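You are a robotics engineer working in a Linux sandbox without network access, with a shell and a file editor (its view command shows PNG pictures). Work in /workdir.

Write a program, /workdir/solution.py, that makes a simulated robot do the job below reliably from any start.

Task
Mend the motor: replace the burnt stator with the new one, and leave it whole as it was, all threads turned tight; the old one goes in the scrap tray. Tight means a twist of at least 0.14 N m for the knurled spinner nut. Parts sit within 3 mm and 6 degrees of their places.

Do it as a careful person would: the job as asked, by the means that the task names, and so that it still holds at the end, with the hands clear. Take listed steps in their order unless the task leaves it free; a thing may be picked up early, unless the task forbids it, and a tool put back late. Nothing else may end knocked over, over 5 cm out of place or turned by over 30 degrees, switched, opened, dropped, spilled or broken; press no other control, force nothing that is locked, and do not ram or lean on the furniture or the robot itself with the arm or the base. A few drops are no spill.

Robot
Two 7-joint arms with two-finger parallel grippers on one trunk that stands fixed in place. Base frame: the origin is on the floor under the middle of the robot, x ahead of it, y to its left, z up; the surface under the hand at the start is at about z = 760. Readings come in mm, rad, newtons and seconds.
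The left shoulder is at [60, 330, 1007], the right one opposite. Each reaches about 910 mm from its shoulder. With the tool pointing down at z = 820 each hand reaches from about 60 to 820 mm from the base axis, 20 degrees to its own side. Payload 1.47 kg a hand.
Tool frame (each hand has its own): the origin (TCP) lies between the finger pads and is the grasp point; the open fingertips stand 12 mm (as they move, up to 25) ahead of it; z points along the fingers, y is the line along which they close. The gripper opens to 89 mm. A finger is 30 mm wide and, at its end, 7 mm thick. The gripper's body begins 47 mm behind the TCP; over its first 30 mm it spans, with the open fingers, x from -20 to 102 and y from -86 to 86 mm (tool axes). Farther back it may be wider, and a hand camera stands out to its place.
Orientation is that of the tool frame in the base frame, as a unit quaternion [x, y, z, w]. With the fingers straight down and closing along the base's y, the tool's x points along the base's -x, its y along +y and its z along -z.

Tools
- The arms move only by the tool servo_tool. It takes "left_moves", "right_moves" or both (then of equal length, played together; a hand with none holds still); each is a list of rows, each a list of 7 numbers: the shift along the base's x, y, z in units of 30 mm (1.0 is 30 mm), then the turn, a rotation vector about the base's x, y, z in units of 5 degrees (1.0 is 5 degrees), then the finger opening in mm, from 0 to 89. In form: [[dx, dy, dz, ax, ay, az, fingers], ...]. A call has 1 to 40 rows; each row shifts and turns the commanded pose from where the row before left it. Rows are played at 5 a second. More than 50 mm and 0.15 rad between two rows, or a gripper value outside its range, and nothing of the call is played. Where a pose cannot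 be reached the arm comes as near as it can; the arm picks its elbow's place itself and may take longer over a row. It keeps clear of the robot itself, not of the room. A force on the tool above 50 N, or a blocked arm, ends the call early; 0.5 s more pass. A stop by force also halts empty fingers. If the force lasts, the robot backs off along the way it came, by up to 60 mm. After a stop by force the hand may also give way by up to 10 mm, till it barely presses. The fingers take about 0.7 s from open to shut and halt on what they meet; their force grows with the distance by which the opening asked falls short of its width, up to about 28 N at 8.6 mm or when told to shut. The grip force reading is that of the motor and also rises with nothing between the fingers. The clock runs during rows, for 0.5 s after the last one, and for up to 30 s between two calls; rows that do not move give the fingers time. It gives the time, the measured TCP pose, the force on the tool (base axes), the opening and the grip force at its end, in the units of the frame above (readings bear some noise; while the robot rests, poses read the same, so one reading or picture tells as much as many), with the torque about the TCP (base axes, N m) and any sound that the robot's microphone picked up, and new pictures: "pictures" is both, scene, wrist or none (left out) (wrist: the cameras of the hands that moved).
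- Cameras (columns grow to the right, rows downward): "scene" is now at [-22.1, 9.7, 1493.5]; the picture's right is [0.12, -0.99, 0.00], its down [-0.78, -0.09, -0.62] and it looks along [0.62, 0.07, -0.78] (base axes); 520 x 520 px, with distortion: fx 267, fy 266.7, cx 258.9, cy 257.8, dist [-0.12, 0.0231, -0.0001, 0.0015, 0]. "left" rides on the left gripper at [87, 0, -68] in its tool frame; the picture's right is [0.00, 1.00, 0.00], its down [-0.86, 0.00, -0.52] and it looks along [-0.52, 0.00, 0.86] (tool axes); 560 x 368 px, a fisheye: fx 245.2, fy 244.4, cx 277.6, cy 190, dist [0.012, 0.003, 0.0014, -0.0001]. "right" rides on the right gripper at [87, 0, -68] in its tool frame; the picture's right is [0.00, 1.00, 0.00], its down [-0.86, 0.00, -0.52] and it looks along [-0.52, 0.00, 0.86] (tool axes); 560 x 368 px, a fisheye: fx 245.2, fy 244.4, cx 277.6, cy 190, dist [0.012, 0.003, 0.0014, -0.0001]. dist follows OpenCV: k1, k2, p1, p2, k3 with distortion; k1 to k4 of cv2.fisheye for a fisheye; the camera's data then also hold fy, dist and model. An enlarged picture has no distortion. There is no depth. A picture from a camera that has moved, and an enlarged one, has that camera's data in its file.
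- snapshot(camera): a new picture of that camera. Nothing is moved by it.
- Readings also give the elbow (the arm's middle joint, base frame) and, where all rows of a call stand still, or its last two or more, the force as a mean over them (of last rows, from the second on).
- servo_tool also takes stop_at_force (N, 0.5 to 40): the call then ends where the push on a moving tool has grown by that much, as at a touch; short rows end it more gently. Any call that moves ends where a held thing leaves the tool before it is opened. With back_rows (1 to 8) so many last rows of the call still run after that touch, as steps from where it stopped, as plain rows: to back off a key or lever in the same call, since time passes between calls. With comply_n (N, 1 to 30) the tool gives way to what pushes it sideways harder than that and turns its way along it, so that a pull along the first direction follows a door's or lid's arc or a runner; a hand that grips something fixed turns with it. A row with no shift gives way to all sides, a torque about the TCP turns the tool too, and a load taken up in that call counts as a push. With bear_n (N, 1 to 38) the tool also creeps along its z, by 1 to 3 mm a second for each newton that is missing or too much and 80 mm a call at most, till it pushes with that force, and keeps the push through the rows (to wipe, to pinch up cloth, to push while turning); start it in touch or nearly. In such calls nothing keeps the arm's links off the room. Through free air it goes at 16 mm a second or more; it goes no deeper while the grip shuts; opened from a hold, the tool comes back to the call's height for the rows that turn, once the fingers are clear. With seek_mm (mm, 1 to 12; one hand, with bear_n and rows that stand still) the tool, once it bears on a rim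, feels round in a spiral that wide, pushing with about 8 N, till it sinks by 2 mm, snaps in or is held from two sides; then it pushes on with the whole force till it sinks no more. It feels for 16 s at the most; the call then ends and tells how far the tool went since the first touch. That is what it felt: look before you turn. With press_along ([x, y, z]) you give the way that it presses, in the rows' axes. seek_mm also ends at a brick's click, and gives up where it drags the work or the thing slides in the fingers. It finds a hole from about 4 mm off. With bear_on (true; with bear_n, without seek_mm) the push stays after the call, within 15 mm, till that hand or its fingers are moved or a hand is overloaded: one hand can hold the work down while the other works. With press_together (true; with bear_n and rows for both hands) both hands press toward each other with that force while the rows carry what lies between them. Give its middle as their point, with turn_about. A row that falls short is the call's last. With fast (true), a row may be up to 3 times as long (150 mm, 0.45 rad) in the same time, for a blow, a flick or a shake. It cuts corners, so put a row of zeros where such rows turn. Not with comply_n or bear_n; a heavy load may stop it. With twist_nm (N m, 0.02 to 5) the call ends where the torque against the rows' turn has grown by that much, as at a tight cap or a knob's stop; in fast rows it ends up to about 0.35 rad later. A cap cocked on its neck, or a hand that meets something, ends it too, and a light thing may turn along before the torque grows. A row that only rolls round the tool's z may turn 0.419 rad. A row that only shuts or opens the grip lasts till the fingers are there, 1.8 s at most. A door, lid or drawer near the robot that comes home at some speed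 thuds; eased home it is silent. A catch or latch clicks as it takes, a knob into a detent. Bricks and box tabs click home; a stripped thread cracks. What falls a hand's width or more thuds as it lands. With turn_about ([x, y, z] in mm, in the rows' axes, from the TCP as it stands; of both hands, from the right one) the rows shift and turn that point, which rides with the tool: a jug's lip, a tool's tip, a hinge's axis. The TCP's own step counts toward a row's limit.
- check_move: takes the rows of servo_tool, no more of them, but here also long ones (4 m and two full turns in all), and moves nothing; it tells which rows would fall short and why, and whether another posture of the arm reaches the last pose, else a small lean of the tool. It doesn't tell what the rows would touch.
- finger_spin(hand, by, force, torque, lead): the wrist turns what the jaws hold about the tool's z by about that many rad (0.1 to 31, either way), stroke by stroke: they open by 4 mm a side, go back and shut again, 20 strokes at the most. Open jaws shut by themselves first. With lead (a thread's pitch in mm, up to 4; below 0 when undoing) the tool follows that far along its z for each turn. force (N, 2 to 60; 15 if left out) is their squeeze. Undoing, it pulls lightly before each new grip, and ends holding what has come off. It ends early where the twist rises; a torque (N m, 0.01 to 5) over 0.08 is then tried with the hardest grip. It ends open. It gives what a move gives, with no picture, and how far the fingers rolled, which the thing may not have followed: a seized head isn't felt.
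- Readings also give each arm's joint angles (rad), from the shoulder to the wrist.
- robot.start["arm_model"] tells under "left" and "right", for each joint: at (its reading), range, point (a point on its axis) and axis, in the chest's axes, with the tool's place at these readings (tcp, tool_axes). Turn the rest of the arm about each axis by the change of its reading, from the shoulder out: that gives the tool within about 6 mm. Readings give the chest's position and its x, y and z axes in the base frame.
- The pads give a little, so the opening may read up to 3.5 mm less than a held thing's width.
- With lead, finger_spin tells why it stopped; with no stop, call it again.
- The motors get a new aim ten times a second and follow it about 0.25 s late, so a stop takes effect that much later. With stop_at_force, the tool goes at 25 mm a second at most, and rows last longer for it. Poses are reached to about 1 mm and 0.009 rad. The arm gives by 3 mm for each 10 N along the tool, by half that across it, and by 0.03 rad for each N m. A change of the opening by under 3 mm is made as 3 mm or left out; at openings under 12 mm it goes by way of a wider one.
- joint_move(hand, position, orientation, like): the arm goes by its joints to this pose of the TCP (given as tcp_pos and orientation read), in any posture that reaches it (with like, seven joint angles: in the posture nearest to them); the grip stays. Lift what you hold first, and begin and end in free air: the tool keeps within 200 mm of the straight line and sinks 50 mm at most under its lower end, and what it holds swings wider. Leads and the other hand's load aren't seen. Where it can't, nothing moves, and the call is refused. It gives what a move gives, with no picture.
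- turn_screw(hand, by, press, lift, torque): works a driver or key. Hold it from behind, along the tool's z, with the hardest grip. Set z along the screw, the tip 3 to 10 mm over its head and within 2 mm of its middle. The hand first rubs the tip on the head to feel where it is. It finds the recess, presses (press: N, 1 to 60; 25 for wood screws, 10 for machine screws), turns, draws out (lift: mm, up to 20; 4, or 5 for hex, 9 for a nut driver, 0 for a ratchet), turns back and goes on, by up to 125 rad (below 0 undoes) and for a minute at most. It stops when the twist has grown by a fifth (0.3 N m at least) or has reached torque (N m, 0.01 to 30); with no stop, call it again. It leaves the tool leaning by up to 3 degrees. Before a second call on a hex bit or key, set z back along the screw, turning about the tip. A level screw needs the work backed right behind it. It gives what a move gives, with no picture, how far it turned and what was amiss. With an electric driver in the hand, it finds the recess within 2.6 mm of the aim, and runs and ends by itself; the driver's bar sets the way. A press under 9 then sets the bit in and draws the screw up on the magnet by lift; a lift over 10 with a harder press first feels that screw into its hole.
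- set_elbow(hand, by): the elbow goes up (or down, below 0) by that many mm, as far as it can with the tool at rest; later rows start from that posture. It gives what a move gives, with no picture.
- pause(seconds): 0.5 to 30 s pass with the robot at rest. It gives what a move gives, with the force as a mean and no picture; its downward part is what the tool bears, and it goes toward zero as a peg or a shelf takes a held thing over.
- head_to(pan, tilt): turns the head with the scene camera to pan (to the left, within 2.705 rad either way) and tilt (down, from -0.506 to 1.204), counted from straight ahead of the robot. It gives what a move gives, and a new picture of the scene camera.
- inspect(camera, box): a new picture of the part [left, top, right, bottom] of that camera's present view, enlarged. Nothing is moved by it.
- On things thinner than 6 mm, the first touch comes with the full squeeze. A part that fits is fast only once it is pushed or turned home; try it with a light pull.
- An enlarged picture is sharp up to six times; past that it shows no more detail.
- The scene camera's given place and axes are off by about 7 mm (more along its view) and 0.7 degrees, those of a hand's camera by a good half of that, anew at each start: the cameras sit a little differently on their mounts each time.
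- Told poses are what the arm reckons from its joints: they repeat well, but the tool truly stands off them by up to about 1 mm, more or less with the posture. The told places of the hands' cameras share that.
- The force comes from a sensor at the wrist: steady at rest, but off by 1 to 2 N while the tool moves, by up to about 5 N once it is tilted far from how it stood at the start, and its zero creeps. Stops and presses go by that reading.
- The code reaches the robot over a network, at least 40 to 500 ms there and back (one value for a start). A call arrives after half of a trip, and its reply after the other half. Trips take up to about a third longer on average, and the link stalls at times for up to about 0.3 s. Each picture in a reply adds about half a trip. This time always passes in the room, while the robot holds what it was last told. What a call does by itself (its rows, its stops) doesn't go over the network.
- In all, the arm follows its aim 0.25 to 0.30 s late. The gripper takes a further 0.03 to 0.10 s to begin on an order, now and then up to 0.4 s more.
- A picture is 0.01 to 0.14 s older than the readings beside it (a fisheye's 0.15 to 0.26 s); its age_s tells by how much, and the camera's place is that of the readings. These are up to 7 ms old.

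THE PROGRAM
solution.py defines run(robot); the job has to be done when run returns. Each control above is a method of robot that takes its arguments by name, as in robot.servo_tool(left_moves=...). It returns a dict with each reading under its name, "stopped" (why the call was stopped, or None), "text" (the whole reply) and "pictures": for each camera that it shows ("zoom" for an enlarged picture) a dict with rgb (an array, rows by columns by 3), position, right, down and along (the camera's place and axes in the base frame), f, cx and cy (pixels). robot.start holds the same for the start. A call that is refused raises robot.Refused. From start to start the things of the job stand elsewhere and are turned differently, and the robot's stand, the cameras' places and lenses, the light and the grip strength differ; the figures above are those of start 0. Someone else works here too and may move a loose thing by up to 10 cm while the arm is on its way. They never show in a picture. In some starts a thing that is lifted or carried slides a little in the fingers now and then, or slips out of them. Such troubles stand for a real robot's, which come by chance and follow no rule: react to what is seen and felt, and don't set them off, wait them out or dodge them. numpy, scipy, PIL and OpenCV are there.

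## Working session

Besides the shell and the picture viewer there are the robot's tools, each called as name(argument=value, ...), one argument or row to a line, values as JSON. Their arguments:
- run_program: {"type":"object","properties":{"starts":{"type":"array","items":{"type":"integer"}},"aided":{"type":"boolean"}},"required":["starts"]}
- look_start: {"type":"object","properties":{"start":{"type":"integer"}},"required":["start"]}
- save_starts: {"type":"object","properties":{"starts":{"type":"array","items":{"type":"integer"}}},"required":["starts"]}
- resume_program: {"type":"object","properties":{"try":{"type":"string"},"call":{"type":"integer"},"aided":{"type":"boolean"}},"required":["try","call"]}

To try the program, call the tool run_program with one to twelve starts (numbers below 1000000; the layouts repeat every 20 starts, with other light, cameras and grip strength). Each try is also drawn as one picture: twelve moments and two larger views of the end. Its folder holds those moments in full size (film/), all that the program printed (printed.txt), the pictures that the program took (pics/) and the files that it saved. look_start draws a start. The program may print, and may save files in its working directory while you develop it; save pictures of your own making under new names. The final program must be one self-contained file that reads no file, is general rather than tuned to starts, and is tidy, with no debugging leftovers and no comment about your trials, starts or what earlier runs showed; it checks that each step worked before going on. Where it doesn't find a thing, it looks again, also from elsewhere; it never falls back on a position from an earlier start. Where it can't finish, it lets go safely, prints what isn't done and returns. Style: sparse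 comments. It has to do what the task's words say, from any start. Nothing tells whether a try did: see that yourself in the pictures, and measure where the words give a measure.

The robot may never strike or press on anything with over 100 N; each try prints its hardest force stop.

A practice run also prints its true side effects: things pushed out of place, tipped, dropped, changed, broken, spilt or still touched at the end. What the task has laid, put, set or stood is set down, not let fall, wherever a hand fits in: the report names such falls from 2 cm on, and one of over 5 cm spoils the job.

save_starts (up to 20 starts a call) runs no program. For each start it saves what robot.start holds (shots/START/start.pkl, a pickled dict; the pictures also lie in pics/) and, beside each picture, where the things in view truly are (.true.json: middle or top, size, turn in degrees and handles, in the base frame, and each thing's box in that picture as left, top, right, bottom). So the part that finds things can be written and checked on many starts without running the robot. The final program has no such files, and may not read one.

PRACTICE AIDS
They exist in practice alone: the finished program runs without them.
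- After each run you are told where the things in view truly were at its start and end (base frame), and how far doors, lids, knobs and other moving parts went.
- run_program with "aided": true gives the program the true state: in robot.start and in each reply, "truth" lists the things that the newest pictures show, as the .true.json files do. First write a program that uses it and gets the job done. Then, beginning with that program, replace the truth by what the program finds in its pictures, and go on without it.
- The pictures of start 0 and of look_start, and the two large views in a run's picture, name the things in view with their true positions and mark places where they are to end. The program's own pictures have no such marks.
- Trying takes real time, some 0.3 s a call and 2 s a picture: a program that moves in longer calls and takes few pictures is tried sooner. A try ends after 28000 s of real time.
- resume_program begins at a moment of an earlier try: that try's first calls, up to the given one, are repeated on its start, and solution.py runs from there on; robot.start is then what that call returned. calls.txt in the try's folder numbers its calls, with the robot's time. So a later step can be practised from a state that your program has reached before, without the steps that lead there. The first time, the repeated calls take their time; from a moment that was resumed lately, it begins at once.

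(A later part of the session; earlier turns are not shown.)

View /workdir/runs/039_start313/film.png

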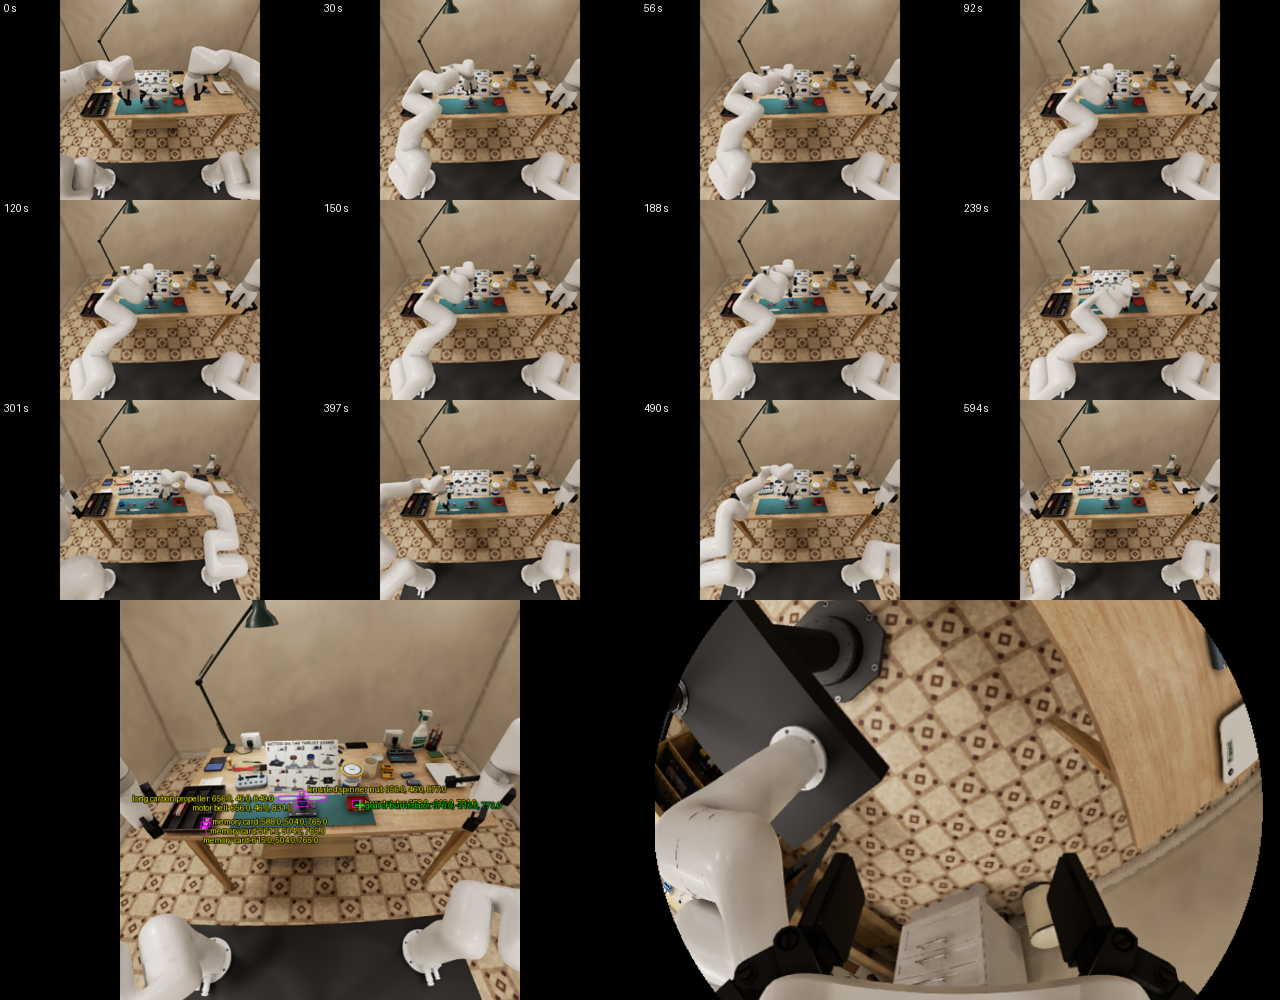

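View /workdir/tmp/m.png

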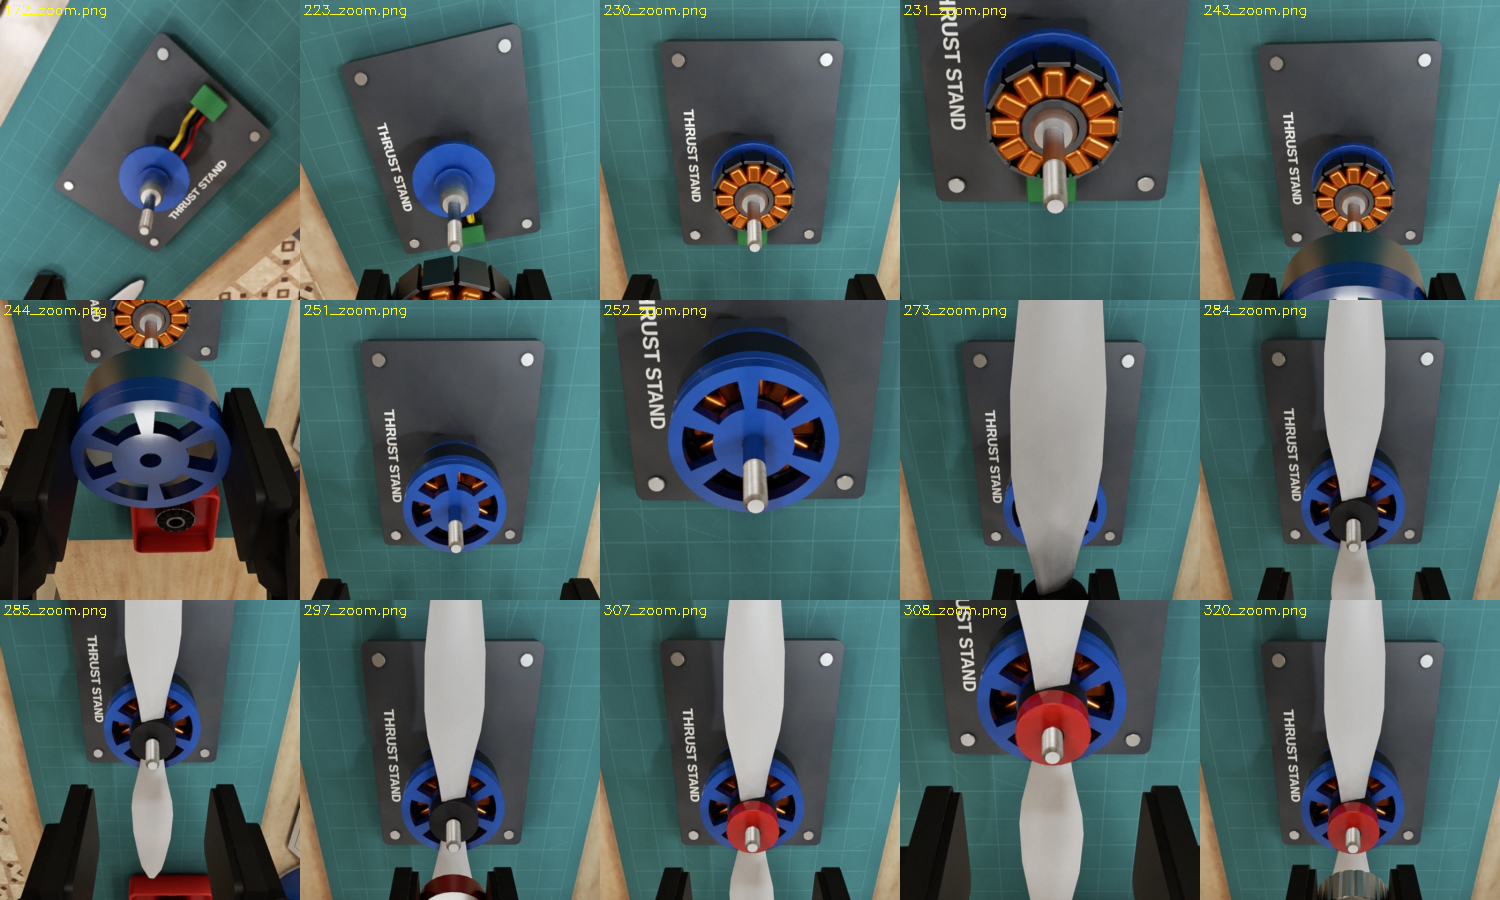

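run_program(
  starts=[316,317,318,319,320,321,322,323],
)

```text
start 316: the program ran to its end; ended at 678 s after 388 calls; force stops 0; side effects: none; picture: runs/040_start316/film.png
truly, at the start (base frame, mm): new stator middle [495.0, 15.0, 777.0], turned -64.0 degrees; motor bell middle [507.0, 146.0, 831.0], turned -90.0 degrees; long carbon propeller middle [507.0, 146.0, 849.0], turned -90.0 degrees; red drive washer middle [507.0, 146.0, 859.0], turned -90.0 degrees; knurled spinner nut middle [507.0, 146.0, 877.0], turned -90.0 degrees; burnt stator middle [507.0, 146.0, 828.0], turned -90.0 degrees; scrap tray top [527.0, -116.0, 773.0], turned -90.0 degrees; scrap tray middle [527.0, -116.0, 781.0], turned -90.0 degrees; thrust stand middle [507.0, 146.0, 821.0], turned -90.0 degrees; lid middle [684.0, -105.0, 866.0], turned -90.0 degrees; teal kit board middle [507.0, 146.0, 764.0], turned -90.0 degrees; propeller tub middle [684.0, -105.0, 814.0], turned -90.0 degrees; motor leaflet middle [725.0, 146.0, 875.0], turned -90.0 degrees; yaw stick middle [745.0, 374.0, 810.0], turned to -0.0 degrees (shut 0.0, open 25.0); memory card middle [438.0, 604.0, 765.0], turned 0.0 degrees; memory card middle [411.0, 604.0, 765.0], turned -3.0 degrees
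truly, at the end (base frame, mm): new stator middle [507.0, 145.0, 828.0], turned -60.0 degrees; motor bell middle [507.0, 145.0, 831.0], turned -94.0 degrees; long carbon propeller middle [507.0, 145.0, 849.0], turned -91.0 degrees; red drive washer middle [507.0, 146.0, 859.0], turned -91.0 degrees; knurled spinner nut middle [507.0, 145.0, 877.0], turned 2.0 degrees; burnt stator middle [527.0, -118.0, 781.0], turned 0.0 degrees; scrap tray top [527.0, -117.0, 773.0], turned -90.0 degrees; memory card middle [411.0, 604.0, 765.0], turned -3.0 degrees; memory card middle [438.0, 604.0, 765.0], turned 0.0 degrees; memory card middle [465.0, 604.0, 765.0], turned 3.0 degrees; usb stick middle [532.0, 604.0, 768.0], turned 6.0 degrees; parts tray middle [532.0, 677.0, 777.0], turned 0.0 degrees
truly, parts that move: yaw stick turns from 0 (shut) to 25 (open) degrees: -0 at the start, -0 to -0 on the way, -0 at the end; rear left drone arm turns from 0 (shut) to 52 (open) degrees: 52 at the start, 52 to 52 on the way, 52 at the end; throttle stick turns from 0 (shut) to 25 (open) degrees: -0 at the start, -0 to -0 on the way, -0 at the end; dotted left-hand rear propeller turns from 0 (shut) to 360 (open) degrees: -0 at the start, -0 to -0 on the way, -0 at the end; TEST button slides from 0 (shut) to 2 (open) mm: -0 at the start, -0 to -0 on the way, -0 at the end
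Again: the bell slipped out of the fingers
Again: the bell is turned
Again: the propeller is turned
The motor is mended

start 317: the program ran to its end; ended at 638 s after 372 calls; force stops 0; side effects: none; picture: runs/040_start317/film.png
truly, at the start (base frame, mm): new stator middle [448.0, -36.0, 774.0], turned -108.0 degrees; motor bell middle [557.0, 146.0, 831.0], turned -90.0 degrees; long carbon propeller middle [557.0, 146.0, 849.0], turned -90.0 degrees; red drive washer middle [557.0, 146.0, 859.0], turned -90.0 degrees; knurled spinner nut middle [557.0, 146.0, 877.0], turned -90.0 degrees; scrap tray top [596.0, -5.0, 773.0], turned -109.0 degrees; scrap tray middle [596.0, -5.0, 781.0], turned -109.0 degrees; thrust stand middle [557.0, 146.0, 821.0], turned -90.0 degrees; lid middle [734.0, -105.0, 866.0], turned -90.0 degrees; teal kit board middle [557.0, 146.0, 764.0], turned -90.0 degrees
truly, at the end (base frame, mm): new stator middle [557.0, 147.0, 828.0], turned -120.0 degrees; motor bell middle [558.0, 147.0, 831.0], turned -91.0 degrees; long carbon propeller middle [558.0, 147.0, 849.0], turned -91.0 degrees; red drive washer middle [557.0, 147.0, 859.0], turned -91.0 degrees; knurled spinner nut middle [557.0, 147.0, 877.0], turned -18.0 degrees; burnt stator middle [595.0, -3.0, 781.0], turned 10.0 degrees; scrap tray top [596.0, -5.0, 773.0], turned -109.0 degrees; memory card middle [461.0, 604.0, 765.0], turned -3.0 degrees; memory card middle [488.0, 604.0, 765.0], turned 0.0 degrees; memory card middle [515.0, 604.0, 765.0], turned 3.0 degrees; usb stick middle [582.0, 604.0, 768.0], turned 6.0 degrees
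truly, parts that move: yaw stick turns from 0 (shut) to 25 (open) degrees: -0 at the start, -0 to -0 on the way, -0 at the end; rear left drone arm turns from 0 (shut) to 52 (open) degrees: 52 at the start, 52 to 52 on the way, 52 at the end; throttle stick turns from 0 (shut) to 25 (open) degrees: -0 at the start, -0 to -0 on the way, -0 at the end
Again: the new stator is turned
The motor is mended

start 318: the program ran to its end; ended at 502 s after 302 calls; force stops 0; side effects: none; picture: runs/040_start318/film.png
truly, at the start (base frame, mm): new stator middle [519.0, -21.0, 777.0], turned -129.0 degrees; motor bell middle [607.0, 146.0, 831.0], turned -90.0 degrees; long carbon propeller middle [607.0, 146.0, 849.0], turned -90.0 degrees; red drive washer middle [607.0, 146.0, 859.0], turned -90.0 degrees; knurled spinner nut middle [607.0, 146.0, 877.0], turned -90.0 degrees; scrap tray top [606.0, -22.0, 773.0], turned -95.0 degrees; scrap tray middle [606.0, -22.0, 781.0], turned -95.0 degrees; lid middle [784.0, -105.0, 866.0], turned -90.0 degrees; thrust stand middle [607.0, 146.0, 821.0], turned -90.0 degrees; teal kit board middle [607.0, 146.0, 764.0], turned -90.0 degrees; propeller tub middle [784.0, -105.0, 814.0], turned -90.0 degrees
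truly, at the end (base frame, mm): new stator middle [607.0, 146.0, 828.0], turned -60.0 degrees; motor bell middle [607.0, 146.0, 831.0], turned -91.0 degrees; long carbon propeller middle [607.0, 146.0, 849.0], turned -91.0 degrees; red drive washer middle [607.0, 146.0, 859.0], turned -91.0 degrees; knurled spinner nut middle [607.0, 146.0, 877.0], turned -24.0 degrees; burnt stator middle [606.0, -23.0, 781.0], turned 170.0 degrees; scrap tray top [606.0, -22.0, 773.0], turned -95.0 degrees; memory card middle [511.0, 604.0, 765.0], turned -3.0 degrees; memory card middle [538.0, 604.0, 765.0], turned 0.0 degrees; memory card middle [565.0, 604.0, 765.0], turned 3.0 degrees
truly, parts that move: yaw stick turns from 0 (shut) to 25 (open) degrees: -0 at the start, -0 to -0 on the way, -0 at the end; rear left drone arm turns from 0 (shut) to 52 (open) degrees: 52 at the start, 52 to 52 on the way, 52 at the end; throttle stick turns from 0 (shut) to 25 (open) degrees: -0 at the start, -0 to -0 on the way, -0 at the end
The motor is mended

start 319: the program ran to its end; ended at 519 s after 346 calls; force stops 0; side effects: none; picture: runs/040_start319/film.png
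truly, at the start (base frame, mm): new stator middle [667.0, 88.0, 777.0], turned -34.0 degrees; motor bell middle [657.0, 196.0, 831.0], turned -90.0 degrees; long carbon propeller middle [657.0, 196.0, 849.0], turned -90.0 degrees; knurled spinner nut middle [657.0, 196.0, 877.0], turned -90.0 degrees; scrap tray top [677.0, -66.0, 773.0], turned -90.0 degrees; thrust stand middle [657.0, 196.0, 821.0], turned -90.0 degrees; teal kit board middle [657.0, 196.0, 764.0], turned -90.0 degrees; memory card middle [561.0, 654.0, 765.0], turned -3.0 degrees; memory card middle [588.0, 654.0, 765.0], turned 0.0 degrees; scrap tray middle [677.0, -66.0, 781.0], turned -90.0 degrees; memory card middle [615.0, 654.0, 765.0], turned 3.0 degrees
truly, at the end (base frame, mm): new stator middle [657.0, 196.0, 828.0], turned -1.0 degrees; motor bell middle [657.0, 196.0, 831.0], turned -92.0 degrees; long carbon propeller middle [658.0, 196.0, 849.0], turned -91.0 degrees; red drive washer middle [657.0, 196.0, 859.0], turned -91.0 degrees; knurled spinner nut middle [657.0, 196.0, 877.0], turned -10.0 degrees; burnt stator middle [676.0, -67.0, 781.0], turned 0.0 degrees; scrap tray top [677.0, -66.0, 773.0], turned -90.0 degrees; memory card middle [561.0, 654.0, 765.0], turned -3.0 degrees
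truly, parts that move: throttle stick turns from 0 (shut) to 25 (open) degrees: -0 at the start, -0 to -0 on the way, -0 at the end; yaw stick turns from 0 (shut) to 25 (open) degrees: -0 at the start, -0 to -0 on the way, -0 at the end; TEST button slides from 0 (shut) to 2 (open) mm: -0 at the start, -0 to -0 on the way, -0 at the end
The motor is mended

start 320: the program ran to its end; ended at 517 s after 341 calls; force stops 0; side effects: none; picture: runs/040_start320/film.png
truly, at the start (base frame, mm): new stator middle [460.0, 29.0, 777.0], turned -173.0 degrees; motor bell middle [557.0, 146.0, 831.0], turned -90.0 degrees; long carbon propeller middle [557.0, 146.0, 849.0], turned -90.0 degrees; red drive washer middle [557.0, 146.0, 859.0], turned -90.0 degrees; knurled spinner nut middle [557.0, 146.0, 877.0], turned -90.0 degrees; burnt stator middle [557.0, 146.0, 828.0], turned -90.0 degrees; scrap tray top [577.0, -116.0, 773.0], turned -90.0 degrees; scrap tray middle [577.0, -116.0, 781.0], turned -90.0 degrees; lid middle [734.0, -105.0, 866.0], turned -90.0 degrees; thrust stand middle [557.0, 146.0, 821.0], turned -90.0 degrees; teal kit board middle [557.0, 146.0, 764.0], turned -90.0 degrees; propeller tub middle [734.0, -105.0, 814.0], turned -90.0 degrees
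truly, at the end (base frame, mm): new stator middle [556.0, 145.0, 828.0], turned 180.0 degrees; motor bell middle [557.0, 145.0, 831.0], turned -90.0 degrees; long carbon propeller middle [557.0, 145.0, 849.0], turned -90.0 degrees; red drive washer middle [557.0, 145.0, 859.0], turned -90.0 degrees; knurled spinner nut middle [557.0, 145.0, 877.0], turned -33.0 degrees; burnt stator middle [576.0, -118.0, 781.0], turned 21.0 degrees; scrap tray top [577.0, -117.0, 773.0], turned -90.0 degrees; memory card middle [461.0, 604.0, 765.0], turned -3.0 degrees; memory card middle [488.0, 604.0, 765.0], turned 0.0 degrees; memory card middle [515.0, 604.0, 765.0], turned 3.0 degrees; usb stick middle [582.0, 604.0, 768.0], turned 6.0 degrees
truly, parts that move: remote's COMPASS button slides from 0 (shut) to 2 (open) mm: -0 at the start, -0 to -0 on the way, -0 at the end; yaw stick turns from 0 (shut) to 25 (open) degrees: -0 at the start, -0 to -0 on the way, -0 at the end; remote's MOTORS button slides from 0 (shut) to 2 (open) mm: -0 at the start, -0 to -0 on the way, -0 at the end; remote's POWER button slides from 0 (shut) to 2 (open) mm: -0 at the start, -0 to -0 on the way, -0 at the end; throttle stick turns from 0 (shut) to 25 (open) degrees: -0 at the start, -0 to -0 on the way, -0 at the end; dotted left-hand rear propeller turns from 0 (shut) to 360 (open) degrees: -0 at the start, -0 to -0 on the way, -0 at the end; rear left drone arm turns from 0 (shut) to 52 (open) degrees: 52 at the start, 52 to 52 on the way, 52 at the end; TEST button slides from 0 (shut) to 2 (open) mm: -0 at the start, -0 to -0 on the way, -0 at the end
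Again: the propeller was missed
The motor is mended

start 321: the program ran to its end; ended at 662 s after 338 calls; force stops 0; side effects: none; picture: runs/040_start321/film.png
truly, at the start (base frame, mm): new stator middle [439.0, 42.0, 777.0], turned -164.0 degrees; motor bell middle [507.0, 146.0, 831.0], turned -90.0 degrees; long carbon propeller middle [507.0, 146.0, 849.0], turned -90.0 degrees; red drive washer middle [507.0, 146.0, 859.0], turned -90.0 degrees; knurled spinner nut middle [507.0, 146.0, 877.0], turned -90.0 degrees; burnt stator middle [507.0, 146.0, 828.0], turned -90.0 degrees; scrap tray top [488.0, -65.0, 773.0], turned -125.0 degrees; scrap tray middle [488.0, -65.0, 781.0], turned -125.0 degrees; thrust stand middle [507.0, 146.0, 821.0], turned -90.0 degrees; lid middle [684.0, -105.0, 866.0], turned -90.0 degrees; teal kit board middle [507.0, 146.0, 764.0], turned -90.0 degrees; motor leaflet middle [725.0, 146.0, 875.0], turned -90.0 degrees; propeller tub middle [684.0, -105.0, 814.0], turned -90.0 degrees; yaw stick middle [745.0, 375.0, 810.0], turned to -0.0 degrees (shut 0.0, open 25.0)
truly, at the end (base frame, mm): new stator middle [507.0, 146.0, 828.0], turned -151.0 degrees; motor bell middle [507.0, 146.0, 831.0], turned -91.0 degrees; long carbon propeller middle [507.0, 146.0, 849.0], turned -91.0 degrees; red drive washer middle [507.0, 146.0, 859.0], turned -91.0 degrees; knurled spinner nut middle [507.0, 146.0, 877.0], turned -71.0 degrees; burnt stator middle [489.0, -67.0, 781.0], turned 150.0 degrees; scrap tray top [488.0, -65.0, 773.0], turned -125.0 degrees; memory card middle [411.0, 604.0, 765.0], turned -3.0 degrees; memory card middle [438.0, 604.0, 765.0], turned 0.0 degrees; memory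 card middle [465.0, 604.0, 765.0], turned 3.0 degrees; usb stick middle [532.0, 604.0, 768.0], turned 6.0 degrees; parts tray middle [532.0, 677.0, 777.0], turned 0.0 degrees
truly, parts that move: yaw stick turns from 0 (shut) to 25 (open) degrees: -0 at the start, -0 to -0 on the way, -0 at the end; rear left drone arm turns from 0 (shut) to 52 (open) degrees: 52 at the start, 52 to 52 on the way, 52 at the end; throttle stick turns from 0 (shut) to 25 (open) degrees: -0 at the start, -0 to -0 on the way, -0 at the end; dotted left-hand rear propeller turns from 0 (shut) to 360 (open) degrees: -0 at the start, -0 to -0 on the way, -0 at the end
Again: the propeller is not on its seat
The motor is mended

start 322: the program ran to its end; ended at 605 s after 367 calls; force stops 0; side effects: none; picture: runs/040_start322/film.png
truly, at the start (base frame, mm): new stator middle [562.0, 200.0, 777.0], turned 101.0 degrees; motor bell middle [657.0, 246.0, 831.0], turned -90.0 degrees; long carbon propeller middle [657.0, 246.0, 849.0], turned -90.0 degrees; red drive washer middle [657.0, 246.0, 859.0], turned -90.0 degrees; knurled spinner nut middle [657.0, 246.0, 877.0], turned -90.0 degrees; scrap tray top [677.0, -16.0, 773.0], turned -90.0 degrees; thrust stand middle [657.0, 246.0, 821.0], turned -90.0 degrees; teal kit board middle [657.0, 246.0, 764.0], turned -90.0 degrees
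truly, at the end (base frame, mm): new stator middle [656.0, 246.0, 828.0], turned 91.0 degrees; motor bell middle [657.0, 246.0, 831.0], turned -90.0 degrees; long carbon propeller middle [656.0, 246.0, 849.0], turned -90.0 degrees; red drive washer middle [656.0, 246.0, 859.0], turned -90.0 degrees; knurled spinner nut middle [657.0, 246.0, 877.0], turned -13.0 degrees; burnt stator middle [675.0, -18.0, 781.0], turned -20.0 degrees; scrap tray top [677.0, -16.0, 773.0], turned -90.0 degrees
truly, parts that move: yaw stick turns from 0 (shut) to 25 (open) degrees: -0 at the start, -0 to -0 on the way, -0 at the end; throttle stick turns from 0 (shut) to 25 (open) degrees: -0 at the start, -0 to -0 on the way, -0 at the end; TEST button slides from 0 (shut) to 2 (open) mm: -0 at the start, -0 to -0 on the way, -0 at the end
The motor is mended

start 323: the program ran to its end; ended at 471 s after 305 calls; force stops 0; side effects: none; picture: runs/040_start323/film.png
truly, at the start (base frame, mm): new stator middle [438.0, 40.0, 777.0], turned 120.0 degrees; motor bell middle [457.0, 196.0, 831.0], turned -90.0 degrees; long carbon propeller middle [457.0, 196.0, 849.0], turned -90.0 degrees; red drive washer middle [457.0, 196.0, 859.0], turned -90.0 degrees; knurled spinner nut middle [457.0, 196.0, 877.0], turned -90.0 degrees; burnt stator middle [457.0, 196.0, 828.0], turned -90.0 degrees; scrap tray top [477.0, -66.0, 773.0], turned -90.0 degrees; lid middle [634.0, -55.0, 866.0], turned -90.0 degrees; remote's MOTORS button middle [640.0, 505.0, 793.0], slid to -0.0 (shut 0.0, open 2.0); remote's LEVEL button middle [643.0, 477.0, 793.0], slid to -0.0 (shut 0.0, open 2.0); remote's POWER button middle [636.0, 532.0, 793.0], slid to -0.0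 (shut 0.0, open 2.0); remote's COMPASS button middle [647.0, 449.0, 793.0], slid to -0.0 (shut 0.0, open 2.0); scrap tray middle [477.0, -66.0, 781.0], turned -90.0 degrees; remote's PHOTO button middle [650.0, 421.0, 793.0], slid to -0.0 (shut 0.0, open 2.0); throttle stick middle [681.0, 540.0, 810.0], turned to -0.0 degrees (shut 0.0, open 25.0); propeller tub middle [634.0, -55.0, 814.0], turned -90.0 degrees
truly, at the end (base frame, mm): new stator middle [457.0, 196.0, 828.0], turned 120.0 degrees; motor bell middle [457.0, 196.0, 831.0], turned -91.0 degrees; long carbon propeller middle [457.0, 197.0, 849.0], turned -91.0 degrees; red drive washer middle [457.0, 197.0, 859.0], turned -90.0 degrees; knurled spinner nut middle [457.0, 196.0, 877.0], turned -1.0 degrees; burnt stator middle [477.0, -66.0, 781.0], turned 0.0 degrees; scrap tray top [477.0, -66.0, 773.0], turned -90.0 degrees; memory card middle [361.0, 654.0, 765.0], turned -3.0 degrees; memory card middle [388.0, 654.0, 765.0], turned 0.0 degrees; memory card middle [415.0, 654.0, 765.0], turned 3.0 degrees; usb stick middle [482.0, 654.0, 768.0], turned 6.0 degrees; thrust stand middle [457.0, 196.0, 821.0], turned -90.0 degrees; teal kit board middle [457.0, 196.0, 764.0], turned -90.0 degrees; remote's LEVEL button middle [643.0, 477.0, 793.0], slid to -0.0 (shut 0.0, open 2.0); remote's MOTORS button middle [640.0, 505.0, 793.0], slid to -0.0 (shut 0.0, open 2.0); remote's COMPASS button middle [647.0, 449.0, 793.0], slid to -0.0 (shut 0.0, open 2.0)
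truly, parts that move: remote's MOTORS button slides from 0 (shut) to 2 (open) mm: -0 at the start, -0 to -0 on the way, -0 at the end; remote's LEVEL button slides from 0 (shut) to 2 (open) mm: -0 at the start, -0 to -0 on the way, -0 at the end; remote's POWER button slides from 0 (shut) to 2 (open) mm: -0 at the start, -0 to -0 on the way, -0 at the end; remote's COMPASS button slides from 0 (shut) to 2 (open) mm: -0 at the start, -0 to -0 on the way, -0 at the end; remote's PHOTO button slides from 0 (shut) to 2 (open) mm: -0 at the start, -0 to -0 on the way, -0 at the end; throttle stick turns from 0 (shut) to 25 (open) degrees: -0 at the start, -0 to -0 on the way, -0 at the end; yaw stick turns from 0 (shut) to 25 (open) degrees: -0 at the start, -0 to -0 on the way, -0 at the end; dotted left-hand rear propeller turns from 0 (shut) to 360 (open) degrees: -0 at the start, -0 to -0 on the way, -0 at the end
The motor is mended
```

```bash
cd /workdir && cmp solution.py fallback_v27.py && cmp solution.py runs/040_start323/solution.py && echo same; grep -nE "open\(|truth|pickle|json|TODO|debug" solution.py; grep -n "print(" solution.py; grep -nE "^\s*#" solution.py; cat runs/039*/printed.txt runs/040*/printed.txt | sort | uniq -c
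```

```text
same
312:    def footprint(self, yaw):
319:        return self.footprint(self.yaw) + self.middle + self.height / 2 * UP
834:        half = np.array(BOARD) - abs(part.footprint(90)).max(0)[:2] - 6
840:        others, covered = self.obstacles(part), spots[:, None] + part.footprint(self.board.yaw + 90)
1334:                print('Again:', setback)
1345:                print(f'The {arm.side} hand could not set its part down')
1351:                print(f'The {arm.side} hand could not stand back')
1358:        print('The motor is mended')
1360:        print(f'Stopped: {trouble}. Not done: {", ".join(step[0] for step in job.steps())}')
12:# The kit. Heights count from the top of the board, sizes are half lengths along and across the stand's x.
103:# ---------------------------------------------------------------- pictures
189:# ---------------------------------------------------------------- turned parts
299:# ---------------------------------------------------------------- the things of the job
424:# ---------------------------------------------------------------- arms
632:# ---------------------------------------------------------------- knowing the bench
983:# ---------------------------------------------------------------- the job
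      2 Again: the bell is turned
      1 Again: the bell slipped out of the fingers
      1 Again: the drive washer slipped out of the fingers
      2 Again: the new stator is turned
      1 Again: the propeller is not on its seat
      2 Again: the propeller is turned
      1 Again: the propeller was missed
     20 The motor is mended
```

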